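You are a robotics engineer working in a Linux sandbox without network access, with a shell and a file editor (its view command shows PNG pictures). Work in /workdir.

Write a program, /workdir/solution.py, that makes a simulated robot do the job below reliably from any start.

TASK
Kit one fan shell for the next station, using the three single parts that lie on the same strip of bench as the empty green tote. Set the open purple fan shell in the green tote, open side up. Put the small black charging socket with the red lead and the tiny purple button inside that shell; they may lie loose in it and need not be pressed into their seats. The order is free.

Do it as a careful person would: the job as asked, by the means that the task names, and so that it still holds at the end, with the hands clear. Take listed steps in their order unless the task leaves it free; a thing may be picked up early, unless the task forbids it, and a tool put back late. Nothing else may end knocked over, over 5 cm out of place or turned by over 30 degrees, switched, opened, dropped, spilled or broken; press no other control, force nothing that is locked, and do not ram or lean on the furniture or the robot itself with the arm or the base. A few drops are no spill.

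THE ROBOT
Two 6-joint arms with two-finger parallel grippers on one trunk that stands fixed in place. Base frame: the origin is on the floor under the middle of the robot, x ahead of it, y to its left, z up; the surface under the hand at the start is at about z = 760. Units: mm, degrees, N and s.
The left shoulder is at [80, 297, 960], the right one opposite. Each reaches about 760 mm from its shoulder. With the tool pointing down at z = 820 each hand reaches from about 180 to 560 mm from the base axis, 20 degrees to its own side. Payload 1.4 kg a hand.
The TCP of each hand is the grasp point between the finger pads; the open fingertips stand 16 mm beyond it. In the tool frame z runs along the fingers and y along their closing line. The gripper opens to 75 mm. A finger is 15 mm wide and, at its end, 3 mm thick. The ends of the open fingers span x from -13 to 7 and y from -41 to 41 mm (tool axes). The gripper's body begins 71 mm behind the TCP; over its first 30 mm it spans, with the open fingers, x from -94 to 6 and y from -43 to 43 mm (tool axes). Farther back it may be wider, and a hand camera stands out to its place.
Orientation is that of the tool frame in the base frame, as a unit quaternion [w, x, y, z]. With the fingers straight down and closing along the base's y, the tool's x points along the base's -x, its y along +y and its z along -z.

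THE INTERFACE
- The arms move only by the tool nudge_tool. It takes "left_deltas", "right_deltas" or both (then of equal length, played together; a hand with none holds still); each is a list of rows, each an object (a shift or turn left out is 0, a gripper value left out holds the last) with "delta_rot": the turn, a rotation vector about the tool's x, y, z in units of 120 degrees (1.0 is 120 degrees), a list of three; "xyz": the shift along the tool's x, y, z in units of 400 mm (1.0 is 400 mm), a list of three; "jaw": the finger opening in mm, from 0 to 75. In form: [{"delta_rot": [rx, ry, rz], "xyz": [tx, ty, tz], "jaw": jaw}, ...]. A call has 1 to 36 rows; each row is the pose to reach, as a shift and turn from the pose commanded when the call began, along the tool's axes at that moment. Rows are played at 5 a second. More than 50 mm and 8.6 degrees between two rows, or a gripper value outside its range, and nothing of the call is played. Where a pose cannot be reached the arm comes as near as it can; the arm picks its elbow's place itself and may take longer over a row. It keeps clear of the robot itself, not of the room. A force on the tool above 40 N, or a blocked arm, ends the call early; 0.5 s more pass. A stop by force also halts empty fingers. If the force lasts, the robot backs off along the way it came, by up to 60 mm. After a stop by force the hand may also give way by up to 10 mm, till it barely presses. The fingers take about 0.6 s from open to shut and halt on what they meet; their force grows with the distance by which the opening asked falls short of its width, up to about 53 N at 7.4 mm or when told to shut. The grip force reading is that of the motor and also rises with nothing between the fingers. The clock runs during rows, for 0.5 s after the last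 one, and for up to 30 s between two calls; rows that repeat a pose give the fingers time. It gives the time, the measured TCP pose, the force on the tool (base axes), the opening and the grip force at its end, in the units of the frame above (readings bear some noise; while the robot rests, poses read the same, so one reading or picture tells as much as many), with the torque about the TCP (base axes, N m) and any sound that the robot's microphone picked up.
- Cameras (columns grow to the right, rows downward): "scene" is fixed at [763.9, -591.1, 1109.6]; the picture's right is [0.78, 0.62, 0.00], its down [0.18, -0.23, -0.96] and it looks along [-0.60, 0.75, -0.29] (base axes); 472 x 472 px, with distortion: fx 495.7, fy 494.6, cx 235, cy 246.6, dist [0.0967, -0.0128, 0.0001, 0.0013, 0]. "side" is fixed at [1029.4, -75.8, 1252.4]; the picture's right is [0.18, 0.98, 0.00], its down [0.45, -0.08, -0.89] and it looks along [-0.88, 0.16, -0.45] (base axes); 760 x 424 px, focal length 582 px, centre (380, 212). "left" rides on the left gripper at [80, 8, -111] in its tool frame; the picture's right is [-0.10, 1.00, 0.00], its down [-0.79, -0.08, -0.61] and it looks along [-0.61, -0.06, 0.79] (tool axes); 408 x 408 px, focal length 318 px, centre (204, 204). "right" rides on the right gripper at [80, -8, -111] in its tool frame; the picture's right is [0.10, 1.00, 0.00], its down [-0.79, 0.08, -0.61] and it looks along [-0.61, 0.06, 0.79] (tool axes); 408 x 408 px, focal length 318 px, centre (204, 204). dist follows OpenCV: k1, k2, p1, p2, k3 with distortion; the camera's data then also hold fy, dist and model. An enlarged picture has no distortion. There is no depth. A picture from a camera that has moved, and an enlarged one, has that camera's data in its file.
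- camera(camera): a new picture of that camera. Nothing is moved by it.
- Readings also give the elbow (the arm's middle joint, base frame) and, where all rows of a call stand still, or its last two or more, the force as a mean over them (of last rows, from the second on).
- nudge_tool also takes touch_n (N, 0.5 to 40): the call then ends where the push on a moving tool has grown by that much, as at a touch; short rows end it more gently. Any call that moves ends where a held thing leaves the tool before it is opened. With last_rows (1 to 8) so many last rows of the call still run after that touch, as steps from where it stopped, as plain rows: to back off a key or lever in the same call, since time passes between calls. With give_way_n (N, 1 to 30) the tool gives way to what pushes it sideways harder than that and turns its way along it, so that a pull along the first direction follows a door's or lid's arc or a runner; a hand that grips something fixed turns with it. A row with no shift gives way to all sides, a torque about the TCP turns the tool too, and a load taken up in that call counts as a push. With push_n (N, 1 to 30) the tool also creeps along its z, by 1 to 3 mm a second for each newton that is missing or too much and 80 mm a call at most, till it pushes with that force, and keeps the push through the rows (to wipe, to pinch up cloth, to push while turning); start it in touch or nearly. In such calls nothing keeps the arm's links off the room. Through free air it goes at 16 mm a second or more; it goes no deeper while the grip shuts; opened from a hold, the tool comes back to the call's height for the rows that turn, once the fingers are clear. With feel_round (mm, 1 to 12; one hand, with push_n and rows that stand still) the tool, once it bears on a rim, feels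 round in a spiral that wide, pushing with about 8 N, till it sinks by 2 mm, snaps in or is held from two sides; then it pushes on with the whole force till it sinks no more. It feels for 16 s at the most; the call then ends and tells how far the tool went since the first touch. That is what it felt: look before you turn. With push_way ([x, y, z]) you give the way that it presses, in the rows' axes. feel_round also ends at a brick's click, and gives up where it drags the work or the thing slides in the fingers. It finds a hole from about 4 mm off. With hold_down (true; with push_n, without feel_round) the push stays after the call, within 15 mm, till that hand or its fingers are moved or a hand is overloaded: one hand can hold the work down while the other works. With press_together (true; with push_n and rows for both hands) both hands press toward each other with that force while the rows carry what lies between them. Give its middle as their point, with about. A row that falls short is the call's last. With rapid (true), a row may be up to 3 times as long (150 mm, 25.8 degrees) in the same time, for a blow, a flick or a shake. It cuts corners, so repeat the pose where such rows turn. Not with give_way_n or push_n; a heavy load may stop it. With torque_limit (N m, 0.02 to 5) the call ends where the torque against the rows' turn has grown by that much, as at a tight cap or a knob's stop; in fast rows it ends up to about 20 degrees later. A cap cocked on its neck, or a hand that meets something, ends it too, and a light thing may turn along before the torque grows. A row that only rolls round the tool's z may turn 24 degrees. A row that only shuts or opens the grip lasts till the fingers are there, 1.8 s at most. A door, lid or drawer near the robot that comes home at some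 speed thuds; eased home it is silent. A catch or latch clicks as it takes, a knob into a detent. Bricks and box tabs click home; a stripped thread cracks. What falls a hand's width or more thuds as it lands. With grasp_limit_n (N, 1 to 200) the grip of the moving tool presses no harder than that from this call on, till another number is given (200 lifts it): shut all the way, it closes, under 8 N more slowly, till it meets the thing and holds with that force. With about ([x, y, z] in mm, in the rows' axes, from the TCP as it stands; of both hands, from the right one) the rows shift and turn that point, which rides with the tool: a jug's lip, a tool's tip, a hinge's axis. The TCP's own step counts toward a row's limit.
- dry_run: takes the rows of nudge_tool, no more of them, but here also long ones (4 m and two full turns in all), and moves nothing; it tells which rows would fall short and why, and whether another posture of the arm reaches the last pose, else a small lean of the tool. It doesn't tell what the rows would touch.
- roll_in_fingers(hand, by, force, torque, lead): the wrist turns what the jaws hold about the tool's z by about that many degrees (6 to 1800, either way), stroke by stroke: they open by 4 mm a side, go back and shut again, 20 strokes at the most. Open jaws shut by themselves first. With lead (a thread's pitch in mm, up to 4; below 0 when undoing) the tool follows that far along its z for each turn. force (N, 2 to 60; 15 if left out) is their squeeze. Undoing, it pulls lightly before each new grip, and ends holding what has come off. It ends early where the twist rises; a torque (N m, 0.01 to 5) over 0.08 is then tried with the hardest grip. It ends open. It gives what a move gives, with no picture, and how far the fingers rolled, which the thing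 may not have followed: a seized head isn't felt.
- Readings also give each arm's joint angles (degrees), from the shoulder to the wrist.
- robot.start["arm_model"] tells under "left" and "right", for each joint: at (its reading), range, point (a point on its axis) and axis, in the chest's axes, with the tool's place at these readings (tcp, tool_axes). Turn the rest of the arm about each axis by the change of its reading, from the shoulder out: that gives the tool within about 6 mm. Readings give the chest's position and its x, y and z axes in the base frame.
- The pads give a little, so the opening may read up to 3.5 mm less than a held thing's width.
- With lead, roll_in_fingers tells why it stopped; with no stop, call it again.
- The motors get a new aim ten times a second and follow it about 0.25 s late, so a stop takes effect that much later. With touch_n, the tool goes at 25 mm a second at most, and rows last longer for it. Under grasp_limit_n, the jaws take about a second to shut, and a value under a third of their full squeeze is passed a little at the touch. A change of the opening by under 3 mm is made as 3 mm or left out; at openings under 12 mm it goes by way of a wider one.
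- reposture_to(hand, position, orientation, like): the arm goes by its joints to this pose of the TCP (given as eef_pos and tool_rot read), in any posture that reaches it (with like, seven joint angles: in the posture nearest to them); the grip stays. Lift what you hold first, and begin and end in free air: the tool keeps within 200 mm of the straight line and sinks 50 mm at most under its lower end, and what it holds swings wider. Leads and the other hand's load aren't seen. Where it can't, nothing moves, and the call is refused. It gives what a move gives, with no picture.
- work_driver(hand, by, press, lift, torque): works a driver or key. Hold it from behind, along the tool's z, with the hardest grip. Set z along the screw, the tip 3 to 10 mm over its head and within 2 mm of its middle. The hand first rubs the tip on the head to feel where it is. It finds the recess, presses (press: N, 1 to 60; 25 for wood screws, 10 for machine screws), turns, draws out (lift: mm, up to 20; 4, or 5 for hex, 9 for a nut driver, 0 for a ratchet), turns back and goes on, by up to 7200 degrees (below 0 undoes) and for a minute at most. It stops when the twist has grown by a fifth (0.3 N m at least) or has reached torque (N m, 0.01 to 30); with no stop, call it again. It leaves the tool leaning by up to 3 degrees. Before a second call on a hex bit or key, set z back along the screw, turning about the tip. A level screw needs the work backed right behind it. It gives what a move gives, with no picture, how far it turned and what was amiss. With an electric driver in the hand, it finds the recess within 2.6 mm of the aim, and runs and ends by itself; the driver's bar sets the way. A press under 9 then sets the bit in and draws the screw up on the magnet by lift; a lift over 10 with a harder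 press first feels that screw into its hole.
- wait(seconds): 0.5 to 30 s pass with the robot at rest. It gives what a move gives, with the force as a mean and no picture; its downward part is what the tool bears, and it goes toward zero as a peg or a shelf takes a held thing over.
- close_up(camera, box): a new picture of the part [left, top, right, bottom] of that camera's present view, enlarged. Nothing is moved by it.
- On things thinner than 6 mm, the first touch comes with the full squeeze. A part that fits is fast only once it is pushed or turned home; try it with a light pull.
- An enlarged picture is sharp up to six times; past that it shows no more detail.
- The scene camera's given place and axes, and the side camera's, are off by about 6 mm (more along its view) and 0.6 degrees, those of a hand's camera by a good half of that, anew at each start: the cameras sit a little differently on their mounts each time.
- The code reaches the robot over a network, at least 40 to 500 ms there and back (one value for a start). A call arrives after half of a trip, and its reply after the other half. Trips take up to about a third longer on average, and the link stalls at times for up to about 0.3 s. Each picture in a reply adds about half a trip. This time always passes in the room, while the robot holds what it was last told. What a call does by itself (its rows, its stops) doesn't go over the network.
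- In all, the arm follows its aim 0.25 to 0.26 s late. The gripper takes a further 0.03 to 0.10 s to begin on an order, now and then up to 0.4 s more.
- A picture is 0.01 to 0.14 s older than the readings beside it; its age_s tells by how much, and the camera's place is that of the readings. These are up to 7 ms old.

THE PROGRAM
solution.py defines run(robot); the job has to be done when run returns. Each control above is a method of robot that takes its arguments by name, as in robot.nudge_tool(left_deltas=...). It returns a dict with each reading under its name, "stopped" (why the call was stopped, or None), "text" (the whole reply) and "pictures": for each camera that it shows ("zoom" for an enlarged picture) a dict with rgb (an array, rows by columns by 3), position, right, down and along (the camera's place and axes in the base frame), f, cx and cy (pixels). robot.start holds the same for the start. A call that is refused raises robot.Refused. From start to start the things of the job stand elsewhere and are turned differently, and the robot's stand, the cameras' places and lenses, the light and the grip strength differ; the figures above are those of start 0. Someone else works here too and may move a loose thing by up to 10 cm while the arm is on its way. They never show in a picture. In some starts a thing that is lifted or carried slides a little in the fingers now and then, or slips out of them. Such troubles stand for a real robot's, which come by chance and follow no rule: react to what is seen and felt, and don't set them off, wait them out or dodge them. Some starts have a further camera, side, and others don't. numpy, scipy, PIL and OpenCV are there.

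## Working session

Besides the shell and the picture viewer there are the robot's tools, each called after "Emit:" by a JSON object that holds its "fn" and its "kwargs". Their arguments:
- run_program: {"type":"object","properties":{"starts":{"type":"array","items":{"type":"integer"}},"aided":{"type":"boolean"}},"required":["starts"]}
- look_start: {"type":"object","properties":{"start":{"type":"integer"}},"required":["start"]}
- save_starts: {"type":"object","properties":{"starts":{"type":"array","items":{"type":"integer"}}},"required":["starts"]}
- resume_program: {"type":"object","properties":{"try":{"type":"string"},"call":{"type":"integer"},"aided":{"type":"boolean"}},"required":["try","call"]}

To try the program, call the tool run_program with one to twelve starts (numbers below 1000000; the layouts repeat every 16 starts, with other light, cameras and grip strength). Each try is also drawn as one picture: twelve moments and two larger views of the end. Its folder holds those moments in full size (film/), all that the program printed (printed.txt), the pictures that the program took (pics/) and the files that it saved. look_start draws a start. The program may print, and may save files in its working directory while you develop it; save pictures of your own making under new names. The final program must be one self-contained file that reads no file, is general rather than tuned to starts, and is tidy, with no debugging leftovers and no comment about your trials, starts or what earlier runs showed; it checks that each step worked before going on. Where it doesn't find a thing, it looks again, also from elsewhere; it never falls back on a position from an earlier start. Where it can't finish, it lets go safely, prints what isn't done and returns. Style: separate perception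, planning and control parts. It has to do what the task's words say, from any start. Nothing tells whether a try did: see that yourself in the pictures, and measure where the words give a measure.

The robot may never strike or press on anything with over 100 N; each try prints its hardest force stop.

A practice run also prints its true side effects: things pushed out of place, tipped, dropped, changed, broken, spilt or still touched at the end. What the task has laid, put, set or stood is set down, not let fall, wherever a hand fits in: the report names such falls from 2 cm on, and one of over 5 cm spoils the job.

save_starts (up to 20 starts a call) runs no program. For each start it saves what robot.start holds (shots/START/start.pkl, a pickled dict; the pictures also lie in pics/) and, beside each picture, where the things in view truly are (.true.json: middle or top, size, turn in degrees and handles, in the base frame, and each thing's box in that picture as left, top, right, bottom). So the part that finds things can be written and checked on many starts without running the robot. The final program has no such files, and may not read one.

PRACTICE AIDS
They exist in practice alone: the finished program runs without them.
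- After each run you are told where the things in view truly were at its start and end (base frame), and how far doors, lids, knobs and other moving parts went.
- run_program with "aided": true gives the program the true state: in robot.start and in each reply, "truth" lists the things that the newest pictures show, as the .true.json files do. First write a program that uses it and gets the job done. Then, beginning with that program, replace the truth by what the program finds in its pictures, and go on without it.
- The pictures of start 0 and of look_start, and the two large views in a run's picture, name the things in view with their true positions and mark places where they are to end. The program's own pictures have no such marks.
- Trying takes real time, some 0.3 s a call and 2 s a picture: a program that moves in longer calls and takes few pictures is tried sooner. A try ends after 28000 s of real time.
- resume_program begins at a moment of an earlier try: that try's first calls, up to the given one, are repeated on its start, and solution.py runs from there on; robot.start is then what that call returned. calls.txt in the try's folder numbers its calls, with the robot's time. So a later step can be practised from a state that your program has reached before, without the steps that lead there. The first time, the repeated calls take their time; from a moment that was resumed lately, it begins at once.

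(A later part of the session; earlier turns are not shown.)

```bash
cd /workdir && cat src/p3_planning.py src/p4_control.py
```

```text
# ======================================================================================================
# Planning
# ======================================================================================================

TRAVEL_Z = BENCH_Z + TOTE_SIZE[2] + 22  # the hand and its load cross the bench above this
STRAIGHT_LIFT = 35.0  # this last stretch over a part is gone without a turn
PINCH = np.array([-1.5, 0.0, TIP_Z - 3])  # where the fingers take hold, in the tool frame
CAMERA = np.array([80.0, 0.0, -111.0])
LEANS, SKEWS = range(-30, 36, 5), (-12, -8, -4, 0, 4, 8, 12)


@dataclass(frozen=True)
class Handling:
    """How a part may be gripped."""
    width: float  # between the fingers
    opening: float  # on the way down
    places: tuple  # along its x
    heights: tuple  # of the fingertips over its underside
    yaws: tuple  # of the hand; at 0 the fingers close along the part's y
    tilts: tuple  # at which it may be set down


HANDLING = {SHELL: Handling(44, 57, (-17, -5, 7), (12,), (0, 180), (0,)),
            BUTTON: Handling(10, 26, (0,), (0,), tuple(range(0, 360, 30)), (-20, -10, 0, 10, 20)),
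            SOCKET: Handling(12, 27, (0,), (0,), (0, 180), (-15, -5, 0, 5, 15, 25))}


def pointing(angles, point):
    """Tool poses that have this point of the tool at the origin, for rows of yaw, lean and skew.

    A lean turns the hand about the fingers' closing line, a skew tilts that line.
    """
    yaw, lean, skew = np.atleast_2d(angles).T
    tools = np.tile(np.eye(4), (len(yaw), 1, 1))
    tools[:, :3, :3] = Rotation.from_euler("ZXY", np.column_stack([yaw, skew, 180 - lean]), degrees=True).as_matrix()
    return tools @ shift(*-point)


def lowest_tip(tools, jaw):
    return carry(tools, finger_section(0, jaw, 1) + finger_section(0, jaw, -1))[..., 2].min(axis=-1)


def grip_tools(grips, jaw):
    """The tool's poses in a part's frame. A grip is a row of place, height, yaw, lean and skew."""
    grips = np.atleast_2d(grips)
    tools = pointing(grips[:, 2:], PINCH)
    tools[:, 0, 3] += grips[:, 0]
    tools[:, 2, 3] += grips[:, 1] - lowest_tip(tools, jaw)
    return tools


def hand_points(jaw):
    """Points all over the outside of the fingers and round the camera, in the tool frame."""
    points = [CAMERA + combinations((-25, 0, 25), (-32, 0, 32), (14,))]
    for height, sign in itertools.product([*range(0, 28, 3), *range(28, 87, 6)], (1, -1)):
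        corners = finger_section(height, jaw, sign)
        points += [corners[:2], np.linspace(*corners[2:], 2 + height // 14)]
    return np.vstack(points)


def clearance(poses, points, obstacles):
    """For each pose of a body, how near its points come to the obstacles: pairs of a pose and its boxes."""
    least = np.full(len(poses), 99.0)
    for pose, boxes in obstacles:
        local = np.moveaxis(carry(inverse(pose) @ poses, points), -1, 0).astype(np.float32, order="C")
        for low, high in boxes.astype(np.float32)[..., None, None]:
            beyond = np.maximum(np.maximum(low - local, local - high), 0)
            least = np.minimum(least, np.sqrt((beyond ** 2).sum(axis=0).min(axis=1)))
    return least


def work_costs(kinematics, tools, jaw, obstacles):
    """How ill each tool pose suits: near a wall, near the wrist's stop, with no view. Infinite if impossible."""
    costs = np.full(tools.shape[:-2], np.inf)
    joints, possible = kinematics.solve(tools)
    bearing = np.radians(kinematics.bearing(place_of(tools[possible])))
    farther = shift(z=STRAIGHT_LIFT) @ tools[possible]
    farther[:, :2, 3] += 8 * np.column_stack([np.cos(bearing), np.sin(bearing)])
    possible[possible] = kinematics.solve(farther, joints[possible])[1]
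    room = clearance(tools[possible], hand_points(jaw), obstacles)
    sight = clearance(tools[possible], np.linspace(PINCH, CAMERA, 30)[3:], obstacles[:1])
    spare_roll = np.minimum(joints - kinematics.lowest, kinematics.highest - joints)[possible][:, 5]
    costs[possible] = np.where(room > 0.5, 0, np.inf) + sum(
        weight * np.maximum(0, 1 - value / wanted) ** 2
        for weight, value, wanted in [(20, room, 10), (14, sight, 10), (10, spare_roll, 20)])
    return costs


def tilt_costs(grips):
    return (grips[:, 3] / 18) ** 2 + (grips[:, 4] / 5) ** 2


def cheapest(costs):
    """The index of the least cost, or None where all are infinite."""
    return np.unravel_index(np.argmin(costs), costs.shape) if np.isfinite(costs).any() else None


def ranked_grips(kinematics, name, pose, obstacles, failed):
    """The possible grips on a part and their costs, the best first; those like failed ones come later."""
    handling = HANDLING[name]
    grips = combinations(handling.places, handling.heights, handling.yaws, LEANS, SKEWS)
    tools = upright(pose) @ grip_tools(grips, handling.opening)
    costs = work_costs(kinematics, tools, handling.opening, obstacles) + tilt_costs(grips)
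    costs += np.sin(np.radians(2 * grips[:, 2])) ** 2 + np.abs(grips[:, 0] - np.mean(handling.places)) / 10
    for tool in failed:
        distance, angle = difference(tools, tool)
        costs += 4 * np.exp(-(distance / 10) ** 2 - (angle / 15) ** 2)
    order = np.argsort(costs)[:np.isfinite(costs).sum()]
    return grips[order], costs[order]


def places_in_shell(name, pose, shell, contents):
    """Poses for a small part in the shell's frame, and their costs; contents are the places of what is in it."""
    if name == SOCKET:  # its lead, which curves to one side, is to lie along the floor as well
        aside = 6 * np.linalg.det(pose)
        rows = np.vstack([combinations(range(-36, -21, 2), (aside,)), combinations((0, 2), (180 + aside,))])
        costs = np.where(rows[:, 0] < 0, ((rows[:, 0] + 32) / 6) ** 2, 4.0)
    else:
        rows = combinations(range(-34, 11, 4), range(0, 360, 30))
        costs = np.abs(rows[:, 0] + 2) / 6
    poses = np.array([flat_pose(x, 0, SHELL_FLOOR, yaw) for x, yaw in rows])
    for other in contents:
        costs += np.maximum(0, 18 - np.linalg.norm((place_of(shell @ poses) - other)[:, :2], axis=1))
    return poses, costs


def places_in_tote(tote, all_kinematics):
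    """Poses for the shell in the tote's frame; those cost least where both hands can reach into it."""
    poses = np.array([flat_pose(x, y, TOTE_FLOOR, yaw)
                      for x, y, yaw in combinations(range(-60, 61, 20), range(-48, 49, 16), range(0, 180, 15))])
    room = clearance(poses, rounded_rectangle(*SHELL_SIZE[:2], 1, 10), [(np.eye(4), TOTE_WALLS)])
    inside = [lies_within(rounded, np.eye(4), TOTE_SIZE, TOTE_WALL + 12)
              for rounded in carry(poses, rounded_rectangle(*SHELL_SIZE[:2], 1, 0))]
    poses, costs = poses[inside], 8 * np.maximum(0, 1 - room[inside] / 30) ** 2
    grips = combinations((0,), (SHELL_FLOOR,), (0, 180), (0, 10, 20, 30), (0,))
    tools = (tote @ poses)[:, None] @ grip_tools(grips, 16)
    for kinematics in all_kinematics:
        access = work_costs(kinematics, tools, 16, [(tote, TOTE_WALLS)]) + tilt_costs(grips)
        costs += np.minimum(access.min(axis=1), 30)
    return np.concatenate([poses, poses @ turn(z=180)]), np.tile(costs, 2)


def choose_set_down(kinematics, name, grip, goals, goal_costs, obstacles):
    """For a part held by this grip: the best goal's index, the tool's pose in its frame, and the cost."""
    handling = HANDLING[name]
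    grips = combinations(*grip[:3, None], grip[3] + handling.tilts, (-8, -4, 0, 4, 8))
    tools = grip_tools(grips, handling.width)
    costs = work_costs(kinematics, goals[:, None] @ tools, handling.width + 3, obstacles)
    costs += goal_costs[:, None] + tilt_costs(grips) + ((grips[:, 3] - grip[3]) / 7) ** 2
    best = cheapest(costs)
    return best and (best[0], tools[best[1]], costs[best])


def choose_grip(kinematics, name, grips, grip_costs, goals, goal_costs, obstacles):
    """Of the ranked grips, the one that serves best for both picking the part up and setting it down."""
    kinds = np.sort(np.unique(grips[:, 2:4], axis=0, return_index=True)[1])[:20]
    set_downs = [choose_set_down(kinematics, name, grip, goals, goal_costs, obstacles) for grip in grips[kinds]]
    best = cheapest(grip_costs[kinds] + [set_down[2] if set_down else np.inf for set_down in set_downs])
    return best and grips[kinds[best]]


def viewpoint(kinematics, point, distance, heading, lowest):
    """A tool pose from which the camera sees a point past the fingers, as nearly from above as may be.

    The heading is counted from the arm's own direction to the point; the fingertips stay above lowest.
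    """
    sight = np.array([-0.42, 0.0, 0.91])
    rows = combinations(range(-100, 101, 10), range(-25, 46, 7), range(-30, 31, 10), (0, 30, 60))
    tools = shift(*point) @ pointing(rows[:, :3] + (kinematics.bearing(point), 0, 0), CAMERA + distance * sight)
    rays = tools[:, :3, :3] @ sight
    tools[:, :3, 3] -= rows[:, 3:] * rays
    costs = ((rows[:, 0] - heading) / 25) ** 2 + (np.degrees(np.arccos(-0.99 * rays[:, 2])) / 20) ** 2 + rows[:, 3] / 30
    possible = kinematics.solve(tools)[1] & (lowest_tip(tools, JAW_OPEN) > lowest)
    best = cheapest(np.where(possible, costs + (rows[:, 2] / 30) ** 2, np.inf))
    return None if best is None else tools[best]


def joints_for(kinematics, tool):
    """Joint readings for a tool pose. Where the reach demands it, the hand leans outwards about its tips."""
    hinge = flat_pose(*tip_of(tool), kinematics.bearing(tip_of(tool)))
    tools = np.array([hinge @ turn(y=-lean) @ inverse(hinge) @ tool for lean in range(0, 40, 2)])
    joints, reached = kinematics.solve(tools)
    if reached.any():
        return joints[np.argmax(reached)]
    misses = np.linalg.norm(tip_of(kinematics.true_tool(joints)) - tip_of(tool), axis=1)
    return joints[np.argmax(misses < 2)] if misses.min() < 2 else None


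def straight_path(kinematics, start, goal):
    """Joint readings that lead the fingertips along a straight line, in steps that suit one row each."""
    joints = np.linspace(start, goal, 241)
    tools = kinematics.true_tool(joints)
    tips = tip_of(tools)
    tools[:, :3, 3] += np.linspace(tips[0], tips[-1], len(tips)) - tips
    straight, reached = kinematics.solve(tools[1:-1], joints[1:-1])
    if reached.all():
        joints[1:-1] = straight
    tools = kinematics.read_tool(joints)
    distance, angle = difference(tools[1:], tools[:-1])
    effort = np.r_[0, np.cumsum(np.maximum(distance / 32, angle / 6.5) + 1e-6)]
    marks = np.linspace(0, effort[-1], int(effort[-1]) + 2)
    marks = np.r_[marks[1:-1], marks[-2] + marks[1] * np.array([0.45, 0.75, 0.92, 1])]  # it eases in at the end
    return np.column_stack([np.interp(marks, effort, column) for column in joints.T])
# ======================================================================================================
# Control
# ======================================================================================================

FRICTION_LAG = np.array([0.17, 0.7, 0.4, 0.26, 0.32, 0.24])  # how far each joint stops short of its command
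GRIP_FORCE = 20.0
MOST_ROWS = 36


class Setback(Exception):
    """A step that didn't work."""


class Arm:
    """Moves one arm by its calibrated kinematics, and takes its pictures."""

    def __init__(self, robot, side):
        self.robot, self.side, self.reading = robot, side, robot.start
        self.kinematics = Kinematics(robot.start, side)
        self.white = white_of(robot.start["pictures"][side]["rgb"])
        self.slack = np.zeros(6)  # the command less the reading, for each joint
        self.start_view = self.view_of(robot.start["pictures"][side])
        self.calibrated = False

    @property
    def joints(self):
        return self.kinematics.joints_in(self.reading)

    @property
    def tool(self):
        return self.kinematics.true_tool(self.joints)

    @property
    def jaw(self):
        return self.reading[f"{self.side}_grip_width"]

    def view_of(self, picture):
        return View(picture, self.kinematics, self.joints, self.jaw, self.white)

    def look(self):
        picture = self.robot.camera(camera=self.side)["pictures"][self.side]
        self.white = white_of(picture["rgb"], self.white)
        return self.view_of(picture)

    def look_closely(self, point, radius):
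        """An enlarged picture of what lies within that radius of a point."""
        frame = copy.copy(self.start_view)
        frame.joints = self.joints
        frame.refresh()
        half = int(min(max(radius * frame.pixels_per_mm(point), frame.size[0] / 12), frame.size[0] / 2))
        column, row = (int(np.clip(at, half, frame.size[0] - half)) for at in frame.project(point))
        reply = self.robot.close_up(camera=self.side, box=[column - half, row - half, column + half, row + half])
        return self.view_of(reply["pictures"]["zoom"])

    def play(self, rows, **options):
        try:
            self.reading = self.robot.nudge_tool(**{f"{self.side}_deltas": rows}, **options)
        except self.robot.Refused as refusal:
            raise Setback(f"a move was refused: {refusal}") from None
        if self.reading["stopped"]:
            self.slack = np.zeros(6)
            raise Setback(self.reading["stopped"])

    def set_jaw(self, opening):
        self.play([{"jaw": float(min(opening, JAW_OPEN))}] * 2, grasp_limit_n=GRIP_FORCE)

    def command(self, path):
        """Leads the command through these joint angles. Gives what the joints fall short by, beyond friction."""
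        poses = self.kinematics.read_tool(np.array([self.joints + self.slack, *path]))
        self.play([{"xyz": (place_of(pose) / 400).tolist(),
                    "delta_rot": (Rotation.from_matrix(pose[:3, :3]).as_rotvec(degrees=True) / 120).tolist()}
                   for pose in inverse(poses[0]) @ poses[1:]])
        self.slack = np.clip(path[-1] - self.joints, -FRICTION_LAG, FRICTION_LAG)
        return path[-1] - self.joints - self.slack

    def glide(self, tool):
        """One straight move, with the command led on by what friction holds each joint back."""
        goal = joints_for(self.kinematics, tool)
        if goal is None:
            raise Setback(f"the {self.side} arm can't reach {np.round(tip_of(tool))}")
        path = straight_path(self.kinematics, self.joints, goal)
        slack, commands = self.slack, []
        for joints, earlier in zip(path, [self.joints] * 5 + list(path)):
            wanted = np.where(np.abs(joints - earlier) > 0.1, np.sign(joints - earlier) * FRICTION_LAG, slack)
            slack = slack + np.clip(wanted - slack, -FRICTION_LAG, FRICTION_LAG)
            commands.append(joints + slack)
        return sum(self.command(commands[first:first + MOST_ROWS]) for first in range(0, len(commands), MOST_ROWS))

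    def miss(self, tool):
        return tip_of(self.tool) - tip_of(tool)

    def move(self, tool, within=8.0):
        """Moves, and corrects till the fingertips are about that near their place; their height counts less."""
        for _ in range(4):
            self.glide(tool)
            if np.linalg.norm(self.miss(tool) * (1, 1, 0.4)) < within:
                break

    def lower(self, tool):
        """Moves down among things, where a hand that stays too high has met something."""
        self.slack = self.glide(tool) + self.slack
        if self.miss(tool)[2] > 6:
            raise Setback(f"the {self.side} hand met something on its way down")

    def touch_down(self, tool):
        """Steps down at a pose's place till the hand or its load rests, then takes the weight off it again.

        Gives how far above the pose that is.
        """
        step, stalls, pressed = 3.0, 0, []
        while stalls < 2:
            height = self.miss(tool)[2]
            if height < -20:
                raise Setback(f"the {self.side} hand felt nothing under it")
            pressed.append(self.glide(shift(z=-step) @ (self.tool if stalls else shift(z=height) @ tool)))
            stalls = stalls + 1 if height - self.miss(tool)[2] < 0.4 * step else 0
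        self.slack = self.slack + sum(pressed[-3:])
        upwards = np.clip(self.kinematics.chain(self.joints)[1][2] / 2, -1, 1)
        self.command([self.joints + 0.4 * upwards * FRICTION_LAG] * 2)
        return self.miss(tool)[2]

    def rise(self, height):
        """Takes the fingertips straight up to that height, the first stretch without any turn."""
        if tip_of(self.tool)[2] < BENCH_Z + STRAIGHT_LIFT:
            self.glide(shift(z=STRAIGHT_LIFT) @ self.tool)
        if tip_of(self.tool)[2] < height - 8:
            self.move(shift(z=height - tip_of(self.tool)[2]) @ self.tool)

    def travel(self, tool, height):
        """Goes to a pose, or to above it, with the fingertips never under that height."""
        self.rise(height)
        self.move(shift(z=max(0.0, height - tip_of(tool)[2])) @ tool)

    def park(self):
        place = shift(250, 420 * np.sign(self.kinematics.points[0, 1]), BENCH_Z + 200) @ turn(y=180)
        if difference(self.tool, place)[0] > 40:
            self.travel(place, TRAVEL_Z)
```

```bash
cd /workdir && cat src/p5_job.py dev/tail.py build.py dev/lib.py dev/ed.py dev/show.py dev/o.sh
```

```text
# ======================================================================================================
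# The job
# ======================================================================================================

PARTS = (SHELL, BUTTON, SOCKET)
FAR, NEAR = 330.0, 235.0  # the camera's distance for searching and for measuring
CLOSE_UP = {SHELL: ((0, 0, 14), 75), BUTTON: ((0, 0, 3), 30), SOCKET: ((20, 0, 3), 48)}  # middle and radius
SEARCH_SPOTS = [np.array([430.0, y, BENCH_Z]) for y in (0, 210, -210, 420, -420)]
MOST_SETBACKS = 12


class Kitting:
    def __init__(self, robot):
        self.arms = [Arm(robot, side) for side in ("left", "right")]
        self.arm = min(self.arms, key=lambda arm: abs(arm.tool[1, 3]))
        self.poses = {}  # where each thing was seen last
        self.looked_at = []
        self.done = set()
        self.failed_grips = []
        self.picked_at = None  # the tool's pose where the part now in the hand was gripped

    @property
    def obstacles(self):
        return [(self.poses[TOTE], TOTE_WALLS), (self.poses[SHELL], SHELL_WALLS)]

    # ---- finding things

    def use(self, arm):
        if arm is not self.arm or not arm.calibrated:
            self.arms[1 - self.arms.index(arm)].park()
        self.arm = arm
        if not arm.calibrated:
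            self.calibrate()

    def arms_for(self, point):
        return sorted(self.arms, key=lambda arm: np.linalg.norm(point - arm.kinematics.points[0]) - 40 * (arm is self.arm))

    def look_at(self, point, distance, heading=0):
        height = TRAVEL_Z + 20 * (self.picked_at is not None)
        tool = viewpoint(self.arm.kinematics, point, distance, heading, height)
        if tool is None:
            raise Setback(f"the {self.arm.side} hand can't look at {np.round(point)}")
        self.arm.travel(tool, height)
        self.looked_at.append(point)
        return self.arm.look()

    def calibrate(self):
        """Calibrates the arm on pictures of the tote; the first and the last show whether it has stood still."""
        self.search(TOTE)
        views = [self.look_at(place_of(self.poses[TOTE]), FAR + 20, heading) for heading in (0, -80, 80, 0)]
        fits = [find_tote(view) for view in views]
        if not all(fits) or difference(fits[0].pose, fits[-1].pose)[0] > 10:
            raise Setback("the tote didn't show the same in all pictures")
        calibrate_camera(self.arm.kinematics, views)
        self.poses[TOTE] = calibrate_joints(self.arm.kinematics, views, fits)
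        self.arm.calibrated = True

    def spots_for(self, name):
        """Where to look for a thing, and from which heading: at its last place, then all along the strip."""
        def order(spot):
            return (any(np.linalg.norm(spot - point) < 130 for point in self.looked_at),
                    abs(spot[1]), self.arms_for(spot)[0] is not self.arm)

        if name in self.poses:
            yield from ((place_of(self.poses[name]), heading) for heading in (0, 70, -70))
        for heading in (0, 70, -70):
            yield from ((spot, heading) for spot in sorted(SEARCH_SPOTS, key=order))

    def search(self, name):
        for spot, heading in self.spots_for(name):
            if name != TOTE and self.picked_at is None:
                self.use(self.arms_for(spot)[0])
            fit = find(self.look_at(spot, FAR, heading), name, self.poses.get(TOTE))
            if fit:
                self.poses[name] = fit.pose
                return
        raise Setback(f"the {name} is nowhere to be seen")

    def tote_in_place(self, view):
        """Whether the tote still stands where it stood. If not, it is found anew."""
        if not tote_has_moved(view, self.poses[TOTE]):
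            return True
        old = self.poses[TOTE]
        self.search(TOTE)
        self.search(TOTE)
        if SHELL in self.done:
            self.poses[SHELL] = shift(*place_of(self.poses[TOTE] - old)) @ self.poses[SHELL]
        return False

    def follow(self, name):
        """Measures a part again in a close-up. Tells whether it lies about where it lay."""
        old, (middle, radius) = self.poses[name], CLOSE_UP[name]
        view = self.arm.look_closely(carry(old, [middle])[0], radius)
        fit = find(view, name, self.poses[TOTE])
        if fit is None:
            return False
        if difference(fit.pose, old)[0] > 18:
            self.poses[name] = fit.pose
            return False
        turned = (yaw_of(fit.pose) - yaw_of(old) + 90) % 180 - 90
        self.poses[name] = flat_pose(*place_of(fit.pose), yaw_of(old) + turned * (name != BUTTON and abs(turned) < 20))
        return True

    def measure(self, name):
        """Finds a part and measures it from near by."""
        for heading in (0, 0, 50, -50):
            if name in self.poses:
                middle, radius = CLOSE_UP[name]
                point = carry(self.poses[name], [middle])[0]
                view = self.look_at(point, NEAR, heading)
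                if not self.tote_in_place(view):
                    continue
                fit = find(view, name, self.poses[TOTE])
                point = carry(fit.pose, [middle])[0] if fit else point
                fit = find(self.arm.look_closely(point, radius), name, self.poses[TOTE])
                if fit:
                    self.poses[name] = flat_pose(*place_of(fit.pose), yaw_of(fit.pose))
                    if fit.shown > 0.7:
                        return
                    continue
            self.search(name)
        raise Setback(f"the {name} couldn't be measured")

    # ---- moving a part

    def goals_for(self, name):
        """What a part goes into, its possible poses in that thing's frame, and their costs."""
        if name == SHELL:
            return TOTE, *places_in_tote(self.poses[TOTE], [arm.kinematics for arm in self.arms])
        contents = [place_of(self.poses[other]) for other in self.done - {SHELL}]
        return SHELL, *places_in_shell(name, self.poses[SHELL], contents)

    def plan_grip(self, name):
        holder, goals, goal_costs = self.goals_for(name)
        obstacles = self.obstacles[:1 if name == SHELL else 2]
        for arm in self.arms_for(place_of(self.poses[name])):
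            grips, costs = ranked_grips(arm.kinematics, name, self.poses[name], obstacles, self.failed_grips)
            grip = choose_grip(arm.kinematics, name, grips, costs, self.poses[holder] @ goals, goal_costs, obstacles)
            if grip is not None:
                self.use(arm)
                return grip
        raise Setback(f"no hand can grip the {name}")

    def pick(self, name, grip):
        arm, handling = self.arm, HANDLING[name]
        held = grip_tools(grip, handling.opening)[0]

        def over(height):
            return shift(z=height) @ self.poses[name] @ held

        def follow():
            if not self.follow(name):
                raise Setback(f"the {name} isn't where it was")

        arm.travel(over(0), TRAVEL_Z)
        if not self.tote_in_place(arm.look()):
            raise Setback("the tote has been moved")
        follow()
        self.failed_grips.append(over(0))
        arm.move(over(STRAIGHT_LIFT), 4)
        follow()
        arm.set_jaw(handling.opening)
        if name == SHELL:
            arm.move(over(24), 2)
            arm.move(over(0), 4)
        else:
            arm.move(over(13), 2)
            for _ in range(3):
                arm.kinematics.base_error[2] -= arm.touch_down(over(0))
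                if not self.follow(name) or np.all(np.abs(arm.miss(over(0)) @ arm.tool[:3, :2]) < (2.5, 3.5)):
                    break
                arm.move(over(8), 1.5)
        arm.set_jaw(0, 2)
        if not 0.3 * handling.width < arm.jaw < handling.width + 5:
            arm.set_jaw(handling.opening)
            raise Setback(f"the fingers missed the {name}")
        self.picked_at = arm.tool
        self.failed_grips.pop()

    def put(self, name, grip):
        arm, height = self.arm, TRAVEL_Z + grip[1]
        for _ in range(4):
            holder, goals, costs = self.goals_for(name)
            choice = choose_set_down(arm.kinematics, name, grip, self.poses[holder] @ goals, costs,
                                     self.obstacles[:1 if name == SHELL else 2])
            if choice is None:
                raise Setback(f"the hand can't reach into the {holder}")
            goal, held = goals[choice[0]], choice[1]
            arm.travel(self.poses[holder] @ goal @ held, height)
            if self.tote_in_place(arm.look()):
                if holder == TOTE or self.follow(SHELL):
                    break
                self.measure(SHELL)
        else:
            raise Setback(f"the {holder} wasn't found under the hand")

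        def over(height):
            return shift(z=height) @ self.poses[holder] @ goal @ held

        arm.move(over(STRAIGHT_LIFT), 4)
        if holder == SHELL:
            if not self.follow(SHELL):
                raise Setback(f"the {SHELL} isn't where it was")
            arm.move(over(STRAIGHT_LIFT - 4), 1.5)
        arm.move(over(10), 3)
        arm.touch_down(over(0))
        arm.set_jaw(arm.jaw + (12 if name == SHELL else 6), 2)
        self.picked_at = None
        self.poses[name] = self.poses[holder] @ goal
        arm.rise(TRAVEL_Z)
        arm.set_jaw(JAW_OPEN)
        self.done.add(name)

    def let_go(self):
        """Sets what the hand still holds back down where it was gripped, and takes the open hand up."""
        arm, back, self.picked_at = self.arm, self.picked_at, None
        if back is not None and arm.jaw > 3:
            arm.travel(back, TRAVEL_Z + 20)
            arm.move(shift(z=STRAIGHT_LIFT) @ back)
            arm.move(shift(z=12) @ back)
            arm.touch_down(back)
            arm.set_jaw(arm.jaw + 12, 2)
        arm.rise(TRAVEL_Z)
        arm.set_jaw(JAW_OPEN)

    def inspect(self):
        self.measure(SHELL)

    def work(self):
        for fit in sorted(filter(None, (find_tote(arm.start_view) for arm in self.arms)), key=lambda fit: fit.shown):
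            self.poses[TOTE] = fit.pose
        setbacks = 0
        while setbacks < MOST_SETBACKS and (missing := [name for name in PARTS if name not in self.done]):
            try:
                self.use(self.arm)
                self.measure(missing[0])
                grip = self.plan_grip(missing[0])
                self.pick(missing[0], grip)
                self.put(missing[0], grip)
                self.inspect()
            except Setback as setback:
                print(f"Setback: {setback}")
                setbacks += 1
                self.let_go()
        self.arm.park()


def run(robot):
    job = Kitting(robot)
    job.work()
    print("Not done:", [name for name in PARTS if name not in job.done])


# ---- development hooks (not part of the final program)
import pickle, time, traceback, functools, sys
_LOG=[];_OUT=open('out.txt','w');_S={}
MOST_SETBACKS=int(__SETBACKS__)
np.set_printoptions(suppress=True,linewidth=200)
def _p(*a): print(f"{_S.get('clock',0):6.1f}",*a,file=_OUT,flush=True)
def _fmt(x):
    if isinstance(x,Fit): return f"Fit({_fmt(x.pose)} m{x.match:.2f} o{x.overlap:.2f} s{x.shown:.2f})"
    if isinstance(x,np.ndarray): return f"<{place_of(x).round(1).tolist()} y{yaw_of(x):.0f} t{np.degrees(np.arccos(min(1,abs(x[2,2])))):.0f}>" if x.shape==(4,4) else str(x.round(1).tolist()) if x.size<10 else '[..]'
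    if isinstance(x,View): return f"v{getattr(x,'n','?')}"
    if isinstance(x,Arm): return x.side
    if isinstance(x,(Kitting,Kinematics)): return ''
    if isinstance(x,float): return f"{x:.2f}"
    if isinstance(x,(list,tuple)): return '('+','.join(map(_fmt,x))+')' if len(x)<6 else '(..)'
    return str(x)
def _trace(owner,name,before=False,args=True):
    f=owner[name] if isinstance(owner,dict) else getattr(owner,name)
    @functools.wraps(f)
    def g(*a,**k):
        s=' '.join(map(_fmt,a)) if args else ''
        if before: _p('>>',name,s)
        r=f(*a,**k)
        if not before: _p('  ',name,s,'->',_fmt(r))
        return r
    if isinstance(owner,dict): owner[name]=g
    else: setattr(owner,name,g)
class _Proxy:
    def __init__(s,r): s._r=r;s.start=r.start;s.Refused=r.Refused;_S['n']=0
    def __getattr__(s,name):
        def call(**k):
            o=getattr(s._r,name)(**k);_S['n']+=1
            if 'clock' in o: _S['clock']=o['clock']
            if o.get('truth'):
                t=o['truth'];t=t['things'] if isinstance(t,dict) else t
                new={x['name']:(x['centre'],x.get('yaw')) for x in t if x['centre'][0]<720 and x['name'] in('fan shell','passed tote','small button','charging socket')}
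                T=_S.setdefault('T',{})
                for n_,v in new.items():
                    if T.get(n_)!=v: _p('        TRUE',n_,v)
                T.update(new)
            if o.get('stopped'): _p('   STOP',_S['n'],o['stopped'])
            for key in o:
                if 'sound' in key or 'heard' in key: _p('   SOUND',key,o[key])
            return o
        return call
_vo=Arm.view_of
def _view_of(s,p):
    v=_vo(s,p);v.n=_S['n'];K=s.kinematics
    _LOG.append(dict(kind='view',n=v.n,side=s.side,pic={k:x for k,x in p.items() if k!='rgb'},joints=v.joints,jaw=v.jaw,white=v.white,err=(K.joint_error.copy(),K.base_error.copy(),K.camera_error.copy()),
      poses=dict(getattr(_S.get('job'),'poses',{})),done=set(getattr(_S.get('job'),'done',())),truth=dict(_S.get('T',{})),stack=[(f.f_code.co_name,f.f_locals.get('name')) for f,_ in traceback.walk_stack(sys._getframe()) if f.f_locals.get('self') is _S.get('job') and 'self' in f.f_locals]))
    return v
Arm.view_of=_view_of
_gl=Arm.glide
def _glide(s,tool,*a,**k):
    q0,s0=s.joints,s.slack.copy()
    try: return _gl(s,tool,*a,**k)
    finally:
        g=s.kinematics.solve(tool)[0]
        _LOG.append(dict(kind='glide',n=_S['n'],side=s.side,q0=q0,s0=s0,goal=g,q1=s.joints,s1=s.slack.copy(),miss=s.miss(tool),caller=sys._getframe(1).f_code.co_name,F=s.reading[s.side+'_contact_force']))
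        _p('        g',_S['n'],s.side[0],tip_of(tool).round(1),'miss',s.miss(tool).round(1),'F',s.reading[s.side+'_contact_force'],'w',s.jaw)
Arm.glide=_glide
_ki=Kitting.__init__
def _kinit(s,r): _S['job']=s;_ki(s,r)
Kitting.__init__=_kinit
_si=Setback.__init__
def _sinit(s,*a): _si(s,*a);_p('!! SETBACK',_S['n'],*a)
Setback.__init__=_sinit
for _n in __BEFORE__: _trace(Kitting,_n,True)
for _n in ('touch_down',): _trace(Arm,_n)
_sj=Arm.set_jaw
def _set_jaw(s,*a,**k): _sj(s,*a,**k);_p('   jaw',_S['n'],a[0],'->',s.jaw,s.reading[s.side+'_finger_force'])
Arm.set_jaw=_set_jaw
for _n in __AFTER__: _trace(globals(),_n)
for _n in ('choose_grip','calibrate_joints'): _trace(globals(),_n,args=False)
_run=run
def run(robot):
    t=time.time();c=time.process_time()
    try: _run(_Proxy(robot))
    except Exception: traceback.print_exc(file=sys.stdout);traceback.print_exc(file=_OUT)
    finally:
        for a in _S['job'].arms: K=a.kinematics;_p('calib',a.side,K.joint_error.round(1),K.base_error.round(1),K.camera_error.round(1))
        _p('END calls',_S['n'],'real',round(time.time()-t),'cpu',round(time.process_time()-c))
        st={k:v for k,v in robot.start.items() if k!='pictures'}
        pickle.dump((st,_LOG),open('log.pkl','wb'));_OUT.close()
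import glob,sys,re
src='\n\n'.join(open(f).read() for f in sorted(glob.glob('/workdir/src/p*.py')))
if len(sys.argv)>1 and sys.argv[1]!='final':
    t=open('/workdir/dev/tail.py').read()
    has=lambda ns:repr(tuple(n for n in ns if f'def {n}(' in src))
    t=t.replace('__SETBACKS__',sys.argv[1]).replace('__BEFORE__',has(('calibrate','search','measure','pick','put','let_go','inspect','right_shell','drag_clear')))
    t=t.replace('__AFTER__',has(('find_tote','find_shell','find_button','find_socket','tote_has_moved','find_in_shell','button_in_shell','socket_in_shell','held_shell','open_side_up','track')))
    src+=t
    if len(sys.argv)>2: src+=open(sys.argv[2]).read()
open('/workdir/solution.py','w').write(src);compile(src,'s','exec');print(len(src.splitlines()),'lines')
import sys,glob
sys.path.insert(0,'/workdir/dev')
from util import *
for _f in sorted(glob.glob('/workdir/src/p*.py')): exec(compile(open(_f).read(),_f,'exec'))
def start_view(i,s):
    S=pickle.load(open(f'/workdir/shots/{i}/start.pkl','rb'));K=Kinematics(S,s);p=S['pictures'][s]
    T={}
    for f in glob.glob(f'/workdir/shots/{i}/pics/*.true.json'):
        import json
        T.update({t['name']:t for t in json.load(open(f))['things']})
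    return View(p,K,K.home,75,white_of(p['rgb'])),T
def draw(v,im,shape,pose,col=(255,0,0)):
    for h in v.hulls(shape,pose): poly(im,np.clip(h,-2000,2000),col)
def masks(v):
    im=np.clip(v.balanced,0,255).astype(np.uint8).copy();im[v.green]=(0,200,0);im[v.purple]=(255,0,255);im[v.red]=(255,0,0);im[v.hand]=im[v.hand]//2+np.array([0,0,90],np.uint8);return im

import functools,os,time
@functools.lru_cache(200)
def runlog(r):
    d=glob.glob(f'/workdir/runs/{int(r.split("_")[0]):03d}_start{r.split("_")[1]}')[0]
    return (d,)+pickle.load(open(d+'/log.pkl','rb'))
@functools.lru_cache(200)
def entries(r):
    es=[e for e in runlog(r)[2] if e['kind']=='view' and e['n']>0]
    if int(r.split('_')[0])<=8:
        for a,b in zip(es,es[1:]):
            if b['pic']['f']>330 and not any(x[0]=='follow' for x in b['stack']): b['stack']=a['stack'] if any(x[0]=='measure' for x in a['stack']) else [('follow',SHELL)]
    return es
def mkview(r,e):
    if isinstance(e,int): e=[x for x in entries(r) if x['n']==e][0]
    d,st,_=runlog(r);K=Kinematics(st,e['side']);K.joint_error,K.base_error,K.camera_error=e['err']
    f=sorted((x for x in glob.glob(f"{d}/pics/*.png") if '/000_' not in x),key=lambda x:int(x.split('/')[-1].split('_')[0]))[[x['n'] for x in entries(r)].index(e['n'])]
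    v=View(dict(e['pic'],rgb=cv2.imread(f)[:,:,::-1].copy()),K,e['joints'],e['jaw'],e['white']);v.e=e;v.zoom='zoom' in f;v.tag=f"{r}:{e['n']}";return v
def V(tag): r,n=tag.split(':');return mkview(r,int(n))
def allruns(*ns): return [f"{n}_{d.split('start')[-1]}" for n in ns for d in sorted(glob.glob(f'/workdir/runs/{int(n):03d}_start*')) if os.path.exists(d+'/log.pkl')]
TN={TOTE:'passed tote',SHELL:SHELL,BUTTON:'small button',SOCKET:SOCKET}
def true_pose(e,name):
    t=e['truth'].get(TN[name])
    return None if t is None or t[1] is None else flat_pose(*t[0][:2],t[0][2]-{TOTE:30,SHELL:14,BUTTON:2.5,SOCKET:4}[name],t[1])
def drawthing(v,im,name,pose,col):
    if name==SOCKET:
        poly(im,v.project(carry(pose,[(6,6,4),(6,-6,4),(-6,-6,4),(-6,6,4)])),col);poly(im,v.project(carry(pose,np.c_[SOCKET_LEAD,[3*np.sign(pose[2,2])]*5])),col,False)
    else: draw(v,im,SHAPES[name],pose,col)
def subject(e):
    st=dict((a,b) for a,b in reversed(e['stack']) if a in('follow','measure','search','calibrate','inspect'))
    for k in('calibrate','follow','search','measure'):
        if k in st: return k,st[k]
    return ('inspect',SHELL) if 'inspect' in st else ('hover',None)
def select(runs,name,kinds=('follow','measure')):
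    for r in runs:
        for e in entries(r):
            k,n=subject(e)
            if k in kinds and n==name: yield r,e
def iszoom(e): return e['pic']['f']>330 or abs(e['pic']['cx']-204)>1
if os.path.exists('/workdir/view/a.png'): os.remove('/workdir/view/a.png')
def edit(p,*pairs):
    s=open(p).read()
    for a,b in pairs:
        if isinstance(a,tuple):
            i=s.index(a[0]);j=s.index(a[1],i) if a[1] else len(s);s=s[:i]+b+s[j:]
        else:
            assert a in s,a
            s=s.replace(a,b)
    open(p,'w').write(s)
from lib import *
ims=[];lab=[];mode=sys.argv[1]
for tag in sys.argv[2:]:
    v=V(tag);im=v.rgb.copy()
    if 'p' in mode:
        for n,p in v.e['poses'].items(): drawthing(v,im,n,p,(255,255,0))
    ims.append(im);lab.append(tag)
    if 'm' in mode: ims.append(masks(v));lab.append('')
nc=4 if len(ims)<=12 else 6
sheet(ims,nc,'view/a.png',lab,1 if len(ims)<=4 else .85 if nc==4 else .6)
# usage: o.sh RUN_START from to
f=$(printf "/workdir/runs/%03d_start%s/out.txt" ${1%_*} ${1#*_})
awk -v a=$2 -v b=$3 '$1>=a && $1<=b' $f | sed 's/  */ /g; s/ F \[.*, \(.*\)\] w/ F\1 w/; s/\(v[0-9]*\) <.*> -> /\1 -> /; s/\(v[0-9]*\) <.* None -> /\1 -> /' | cut -c1-130
```

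View /workdir/start0/pics/000_side.png

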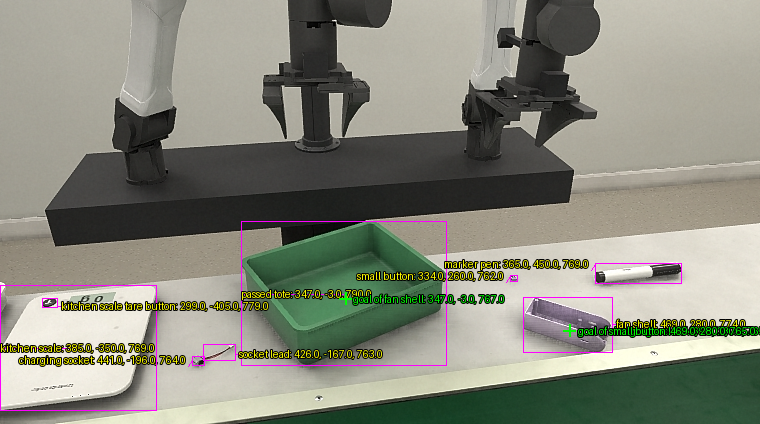

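```bash
cd /workdir && ls runs | tail -30 && ls runs/007_start1 && bash dev/o.sh 7_1 0 300 | grep -v ' g ' | head -150
```

```text
002_start0
003_start0
004_start0
004_start18
004_start5
005_start0
007_start1
008_start2
008_start3
008_start4
008_start5
008_start6
008_start7
008_start8
008_start9
009_start4
009_start7
010_start7
011_start7
calls.txt
film
film.png
log.pkl
out.txt
pics
printed.txt
solution.py
 0.0 find_tote v0 -> Fit(<[301.6, 78.4, 760.0] y179 t0> m1.00 o0.99 s0.36)
 0.0 find_tote v0 -> Fit(<[328.4, 63.5, 760.0] y89 t0> m1.00 o0.99 s0.93)
 2.2 TRUE fan shell ([386.0, 260.0, 774.0], 53.0)
 2.2 TRUE passed tote ([320.0, 63.0, 790.0], -91.0)
 2.2 TRUE charging socket ([441.0, -146.0, 764.0], 130.0)
 2.2 TRUE small button ([345.0, 360.0, 762.0], -123.0)
 2.2 >> calibrate 
 2.2 >> search tote
 5.2 find_tote v3 -> Fit(<[325.0, 69.4, 760.0] y90 t0> m0.99 o0.99 s0.90)
 21.3 find_tote v5 -> Fit(<[326.4, 68.5, 760.0] y89 t0> m1.00 o0.99 s0.92)
 21.3 find_tote v7 -> Fit(<[323.6, 59.2, 760.0] y89 t0> m0.99 o0.99 s0.92)
 21.3 find_tote v9 -> Fit(<[324.3, 69.1, 760.0] y90 t0> m0.99 o0.99 s0.90)
 21.3 find_tote v11 -> Fit(<[328.0, 67.4, 760.0] y89 t0> m0.99 o0.99 s0.92)
 21.3 calibrate_joints -> <[314.1, 62.2, 760.0] y89 t0>
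 21.3 >> measure fan shell
 21.3 >> search fan shell
 24.8 find_shell v13 -> None
 27.6 >> calibrate 
 27.6 >> search tote
 31.1 find_tote v16 -> Fit(<[319.1, 66.3, 760.0] y89 t0> m0.99 o0.99 s0.85)
 47.4 find_tote v18 -> Fit(<[318.9, 65.4, 760.0] y89 t0> m0.99 o0.99 s0.91)
 47.4 find_tote v20 -> Fit(<[317.3, 68.3, 760.0] y89 t0> m0.96 o0.99 s0.90)
 47.4 find_tote v22 -> Fit(<[318.6, 67.7, 760.0] y89 t0> m1.00 o0.99 s0.91)
 47.4 find_tote v24 -> Fit(<[318.0, 64.6, 760.0] y89 t0> m1.00 o0.99 s0.92)
 47.4 calibrate_joints -> <[316.5, 62.2, 760.0] y90 t0>
 50.6 find_shell v26 -> Fit(<[383.9, 257.3, 760.0] y57 t0> m0.32 o0.81 s0.95)
 52.6 tote_has_moved v28 -> False
 52.6 find_shell v28 -> Fit(<[382.7, 259.6, 760.0] y55 t0> m0.83 o0.93 s0.94)
 52.6 find_shell v29 -> Fit(<[383.5, 259.7, 760.0] y54 t0> m0.86 o0.96 s0.93)
 52.6 choose_grip -> [-5.0, 12.0, 0.0, 0.0, 0.0]
 52.6 >> pick fan shell [-5.0, 12.0, 0.0, 0.0, 0.0]
 58.5 TRUE fan shell ([483.0, 257.0, 774.0], 70.0)
 58.5 tote_has_moved v31 -> False
 58.5 find_shell v32 -> Fit(<[484.5, 258.2, 760.0] y71 t0> m0.94 o0.85 s0.27)
 58.5 !! SETBACK 32 the fan shell isn't where it was
 58.5 >> let_go 
 60.0 jaw 33 75.0 -> 75.1 0.3
 60.0 >> measure fan shell
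 63.1 tote_has_moved v35 -> False
 63.1 find_shell v35 -> Fit(<[482.1, 256.0, 760.0] y71 t0> m0.46 o0.81 s0.97)
 63.1 find_shell v36 -> Fit(<[482.3, 255.6, 760.0] y71 t0> m0.63 o0.88 s0.96)
 63.1 choose_grip -> [-5.0, 12.0, 0.0, 0.0, 0.0]
 63.1 >> pick fan shell [-5.0, 12.0, 0.0, 0.0, 0.0]
 69.5 tote_has_moved v38 -> False
 69.5 find_shell v39 -> Fit(<[486.2, 262.7, 760.0] y71 t0> m0.74 o0.88 s0.96)
 71.4 find_shell v41 -> Fit(<[486.1, 262.4, 760.0] y71 t0> m0.72 o0.87 s0.97)
 73.4 jaw 42 57 -> 57.1 0.1
 79.3 TRUE fan shell ([481.0, 258.0, 774.0], 70.0)
 79.3 jaw 46 0 -> 43.4 16.2
 79.3 >> put fan shell [-5.0, 12.0, 0.0, 0.0, 0.0]
 81.0 TRUE fan shell ([485.0, 259.0, 811.0], 70.0)
 82.3 TRUE fan shell ([487.0, 259.0, 862.0], 70.0)
 89.6 TRUE fan shell ([321.0, 45.0, 860.0], -137.0)
 89.6 tote_has_moved v50 -> False
 91.2 TRUE fan shell ([322.0, 48.0, 815.0], -137.0)
 92.3 TRUE fan shell ([319.0, 48.0, 786.0], -136.0)
 93.4 TRUE fan shell ([322.0, 48.0, 787.0], -136.0)
 94.6 TRUE fan shell ([323.0, 44.0, 784.0], -136.0)
 95.7 TRUE fan shell ([321.0, 46.0, 780.0], -136.0)
 96.8 TRUE fan shell ([321.0, 47.0, 779.0], -136.0)
 98.0 TRUE fan shell ([322.0, 46.0, 779.0], -136.0)
 99.1 TRUE fan shell ([322.0, 46.0, 778.0], -136.0)
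 99.1 touch_down left <[321.0, 46.7, 790.0] y45 t0> -> -1.56
 101.2 TRUE fan shell ([322.0, 46.0, 777.0], -137.0)
 101.2 jaw 59 55.4 -> 55.4 0.0
 105.2 jaw 62 75.0 -> 75.1 0.1
 105.2 >> inspect 
 105.2 >> measure fan shell
 109.1 tote_has_moved v64 -> False
 109.1 find_shell v64 -> Fit(<[320.6, 45.7, 763.0] y-136 t0> m0.48 o0.83 s0.95)
 109.1 find_shell v65 -> Fit(<[321.6, 44.4, 763.0] y-136 t0> m0.41 o0.86 s0.94)
 109.1 >> measure button
 109.1 >> search button
 113.2 find_shell v67 -> None
 113.2 find_button v67 -> Fit(<[344.3, 359.8, 760.0] y10 t0> m0.88 o0.67 s1.18)
 115.5 tote_has_moved v69 -> False
 115.5 find_shell v69 -> None
 115.5 find_button v69 -> Fit(<[343.2, 359.8, 760.0] y5 t0> m0.85 o0.72 s1.10)
 115.5 find_shell v70 -> None
 115.5 find_button v70 -> Fit(<[343.3, 359.0, 760.0] y-128 t0> m0.78 o0.87 s1.02)
 115.5 choose_grip -> [0.0, 0.0, 90.0, 0.0, 0.0]
 115.5 >> pick button [0.0, 0.0, 90.0, 0.0, 0.0]
 123.0 tote_has_moved v72 -> False
 123.0 find_shell v73 -> None
 123.0 find_button v73 -> Fit(<[344.3, 360.7, 760.0] y-120 t0> m0.77 o0.84 s1.03)
 124.9 find_shell v75 -> None
 124.9 find_button v75 -> Fit(<[343.0, 362.5, 760.0] y-131 t0> m0.64 o0.83 s1.03)
 129.2 jaw 76 26 -> 25.9 0.1
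 138.1 touch_down left <[341.8, 363.5, 775.0] y142 t0> -> -2.41
 138.1 find_shell v85 -> None
 138.1 find_button v85 -> Fit(<[343.9, 361.8, 760.0] y-129 t0> m0.52 o0.83 s1.03)
 140.8 TRUE small button ([344.0, 359.0, 763.0], -123.0)
 140.8 jaw 86 0 -> 9.7 20.6
 140.8 >> put button [0.0, 0.0, 90.0, 0.0, 0.0]
 142.3 TRUE small button ([347.0, 360.0, 792.0], -123.0)
 143.7 TRUE small button ([348.0, 360.0, 844.0], -123.0)
 147.2 TRUE small button ([327.0, 52.0, 838.0], -41.0)
 147.2 tote_has_moved v90 -> False
 147.2 find_shell v91 -> Fit(<[322.3, 45.6, 763.0] y-136 t0> m0.39 o0.82 s0.80)
 149.1 TRUE small button ([326.0, 54.0, 797.0], -42.0)
 149.1 find_shell v93 -> Fit(<[323.1, 46.0, 763.0] y-135 t0> m0.28 o0.77 s0.68)
 150.5 TRUE small button ([329.0, 55.0, 795.0], -41.0)
 151.7 TRUE small button ([329.0, 53.0, 795.0], -41.0)
 152.8 TRUE small button ([327.0, 56.0, 772.0], -42.0)
 153.9 TRUE small button ([330.0, 53.0, 773.0], -41.0)
 155.0 TRUE small button ([330.0, 54.0, 770.0], -41.0)
 156.2 TRUE small button ([329.0, 55.0, 768.0], -41.0)
 158.4 TRUE small button ([329.0, 54.0, 768.0], -41.0)
 158.4 touch_down left <[326.3, 49.2, 780.0] y-135 t0> -> 2.64
 160.1 TRUE fan shell ([323.0, 45.0, 777.0], -137.0)
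 160.1 jaw 102 15.7 -> 15.7 0.1
 164.3 jaw 105 75.0 -> 75.1 0.1
 164.3 >> inspect 
 164.3 >> measure fan shell
 168.2 tote_has_moved v107 -> False
 168.2 find_shell v107 -> Fit(<[321.1, 42.9, 763.0] y-136 t0> m0.49 o0.82 s0.96)
 168.2 find_shell v108 -> Fit(<[321.0, 42.7, 763.0] y-135 t0> m0.25 o0.86 s0.95)
 168.2 >> measure charging socket
 168.2 >> search charging socket
 174.7 find_socket v111 -> None
 178.5 find_socket v113 -> Fit(<[435.6, -144.5, 760.0] y131 t0> m0.84 o0.45 s1.00)
 181.1 tote_has_moved v115 -> False
 181.1 find_socket v115 -> Fit(<[434.2, -146.9, 760.0] y131 t0> m0.85 o0.41 s1.00)
 181.1 find_socket v116 -> Fit(<[434.1, -146.6, 760.0] y131 t0> m0.82 o0.49 s1.00)
 181.1 choose_grip -> [0.0, 0.0, 180.0, 15.0, 0.0]
 181.1 >> pick charging socket [0.0, 0.0, 180.0, 15.0, 0.0]
 186.4 tote_has_moved v118 -> False
 186.4 find_socket v119 -> Fit(<[436.8, -142.9, 760.0] y131 t0> m0.83 o0.61 s1.00)
 188.6 find_socket v121 -> Fit(<[435.1, -140.1, 760.0] y132 t0> m0.81 o0.65 s1.00)
 193.3 jaw 122 27 -> 27.0 0.0
 201.0 touch_down right <[432.0, -136.8, 776.0] y132 t15> -> -5.18
 201.0 find_socket v130 -> Fit(<[437.1, -142.4, 760.0] y131 t0> m0.75 o0.66 s0.92)
 209.6 touch_down right <[434.1, -139.0, 776.0] y131 t15> -> -0.30
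 209.6 find_socket v138 -> Fit(<[438.1, -144.1, 760.0] y131 t0> m0.75 o0.68 s0.90)
 218.2 touch_down right <[435.2, -140.7, 776.0] y131 t15> -> 0.21
 218.2 find_socket v146 -> Fit(<[438.8, -144.7, 760.0] y132 t0> m0.74 o0.67 s0.97)
 221.2 TRUE charging socket ([439.0, -147.0, 764.0], 129.0)
 221.2 jaw 147 0 -> 11.0 19.9
 221.2 >> put charging socket [0.0, 0.0, 180.0, 15.0, 0.0]
 222.5 TRUE charging socket ([441.0, -147.0, 794.0], 130.0)
 223.8 TRUE charging socket ([442.0, -147.0, 844.0], 132.0)
 227.7 TRUE charging socket ([347.0, 63.0, 843.0], -140.0)
 227.7 tote_has_moved v151 -> False
 227.7 find_shell v152 -> Fit(<[320.3, 50.6, 763.0] y-137 t0> m0.35 o0.91 s0.67)
 229.7 TRUE charging socket ([350.0, 67.0, 801.0], -144.0)
 229.7 find_shell v154 -> Fit(<[323.7, 54.4, 763.0] y-137 t0> m0.31 o0.84 s0.76)
 231.2 TRUE charging socket ([350.0, 71.0, 793.0], -143.0)
 232.3 TRUE charging socket ([349.0, 71.0, 793.0], -142.0)
 233.4 TRUE charging socket ([350.0, 72.0, 795.0], -142.0)
 234.5 TRUE charging socket ([352.0, 73.0, 779.0], -142.0)
```

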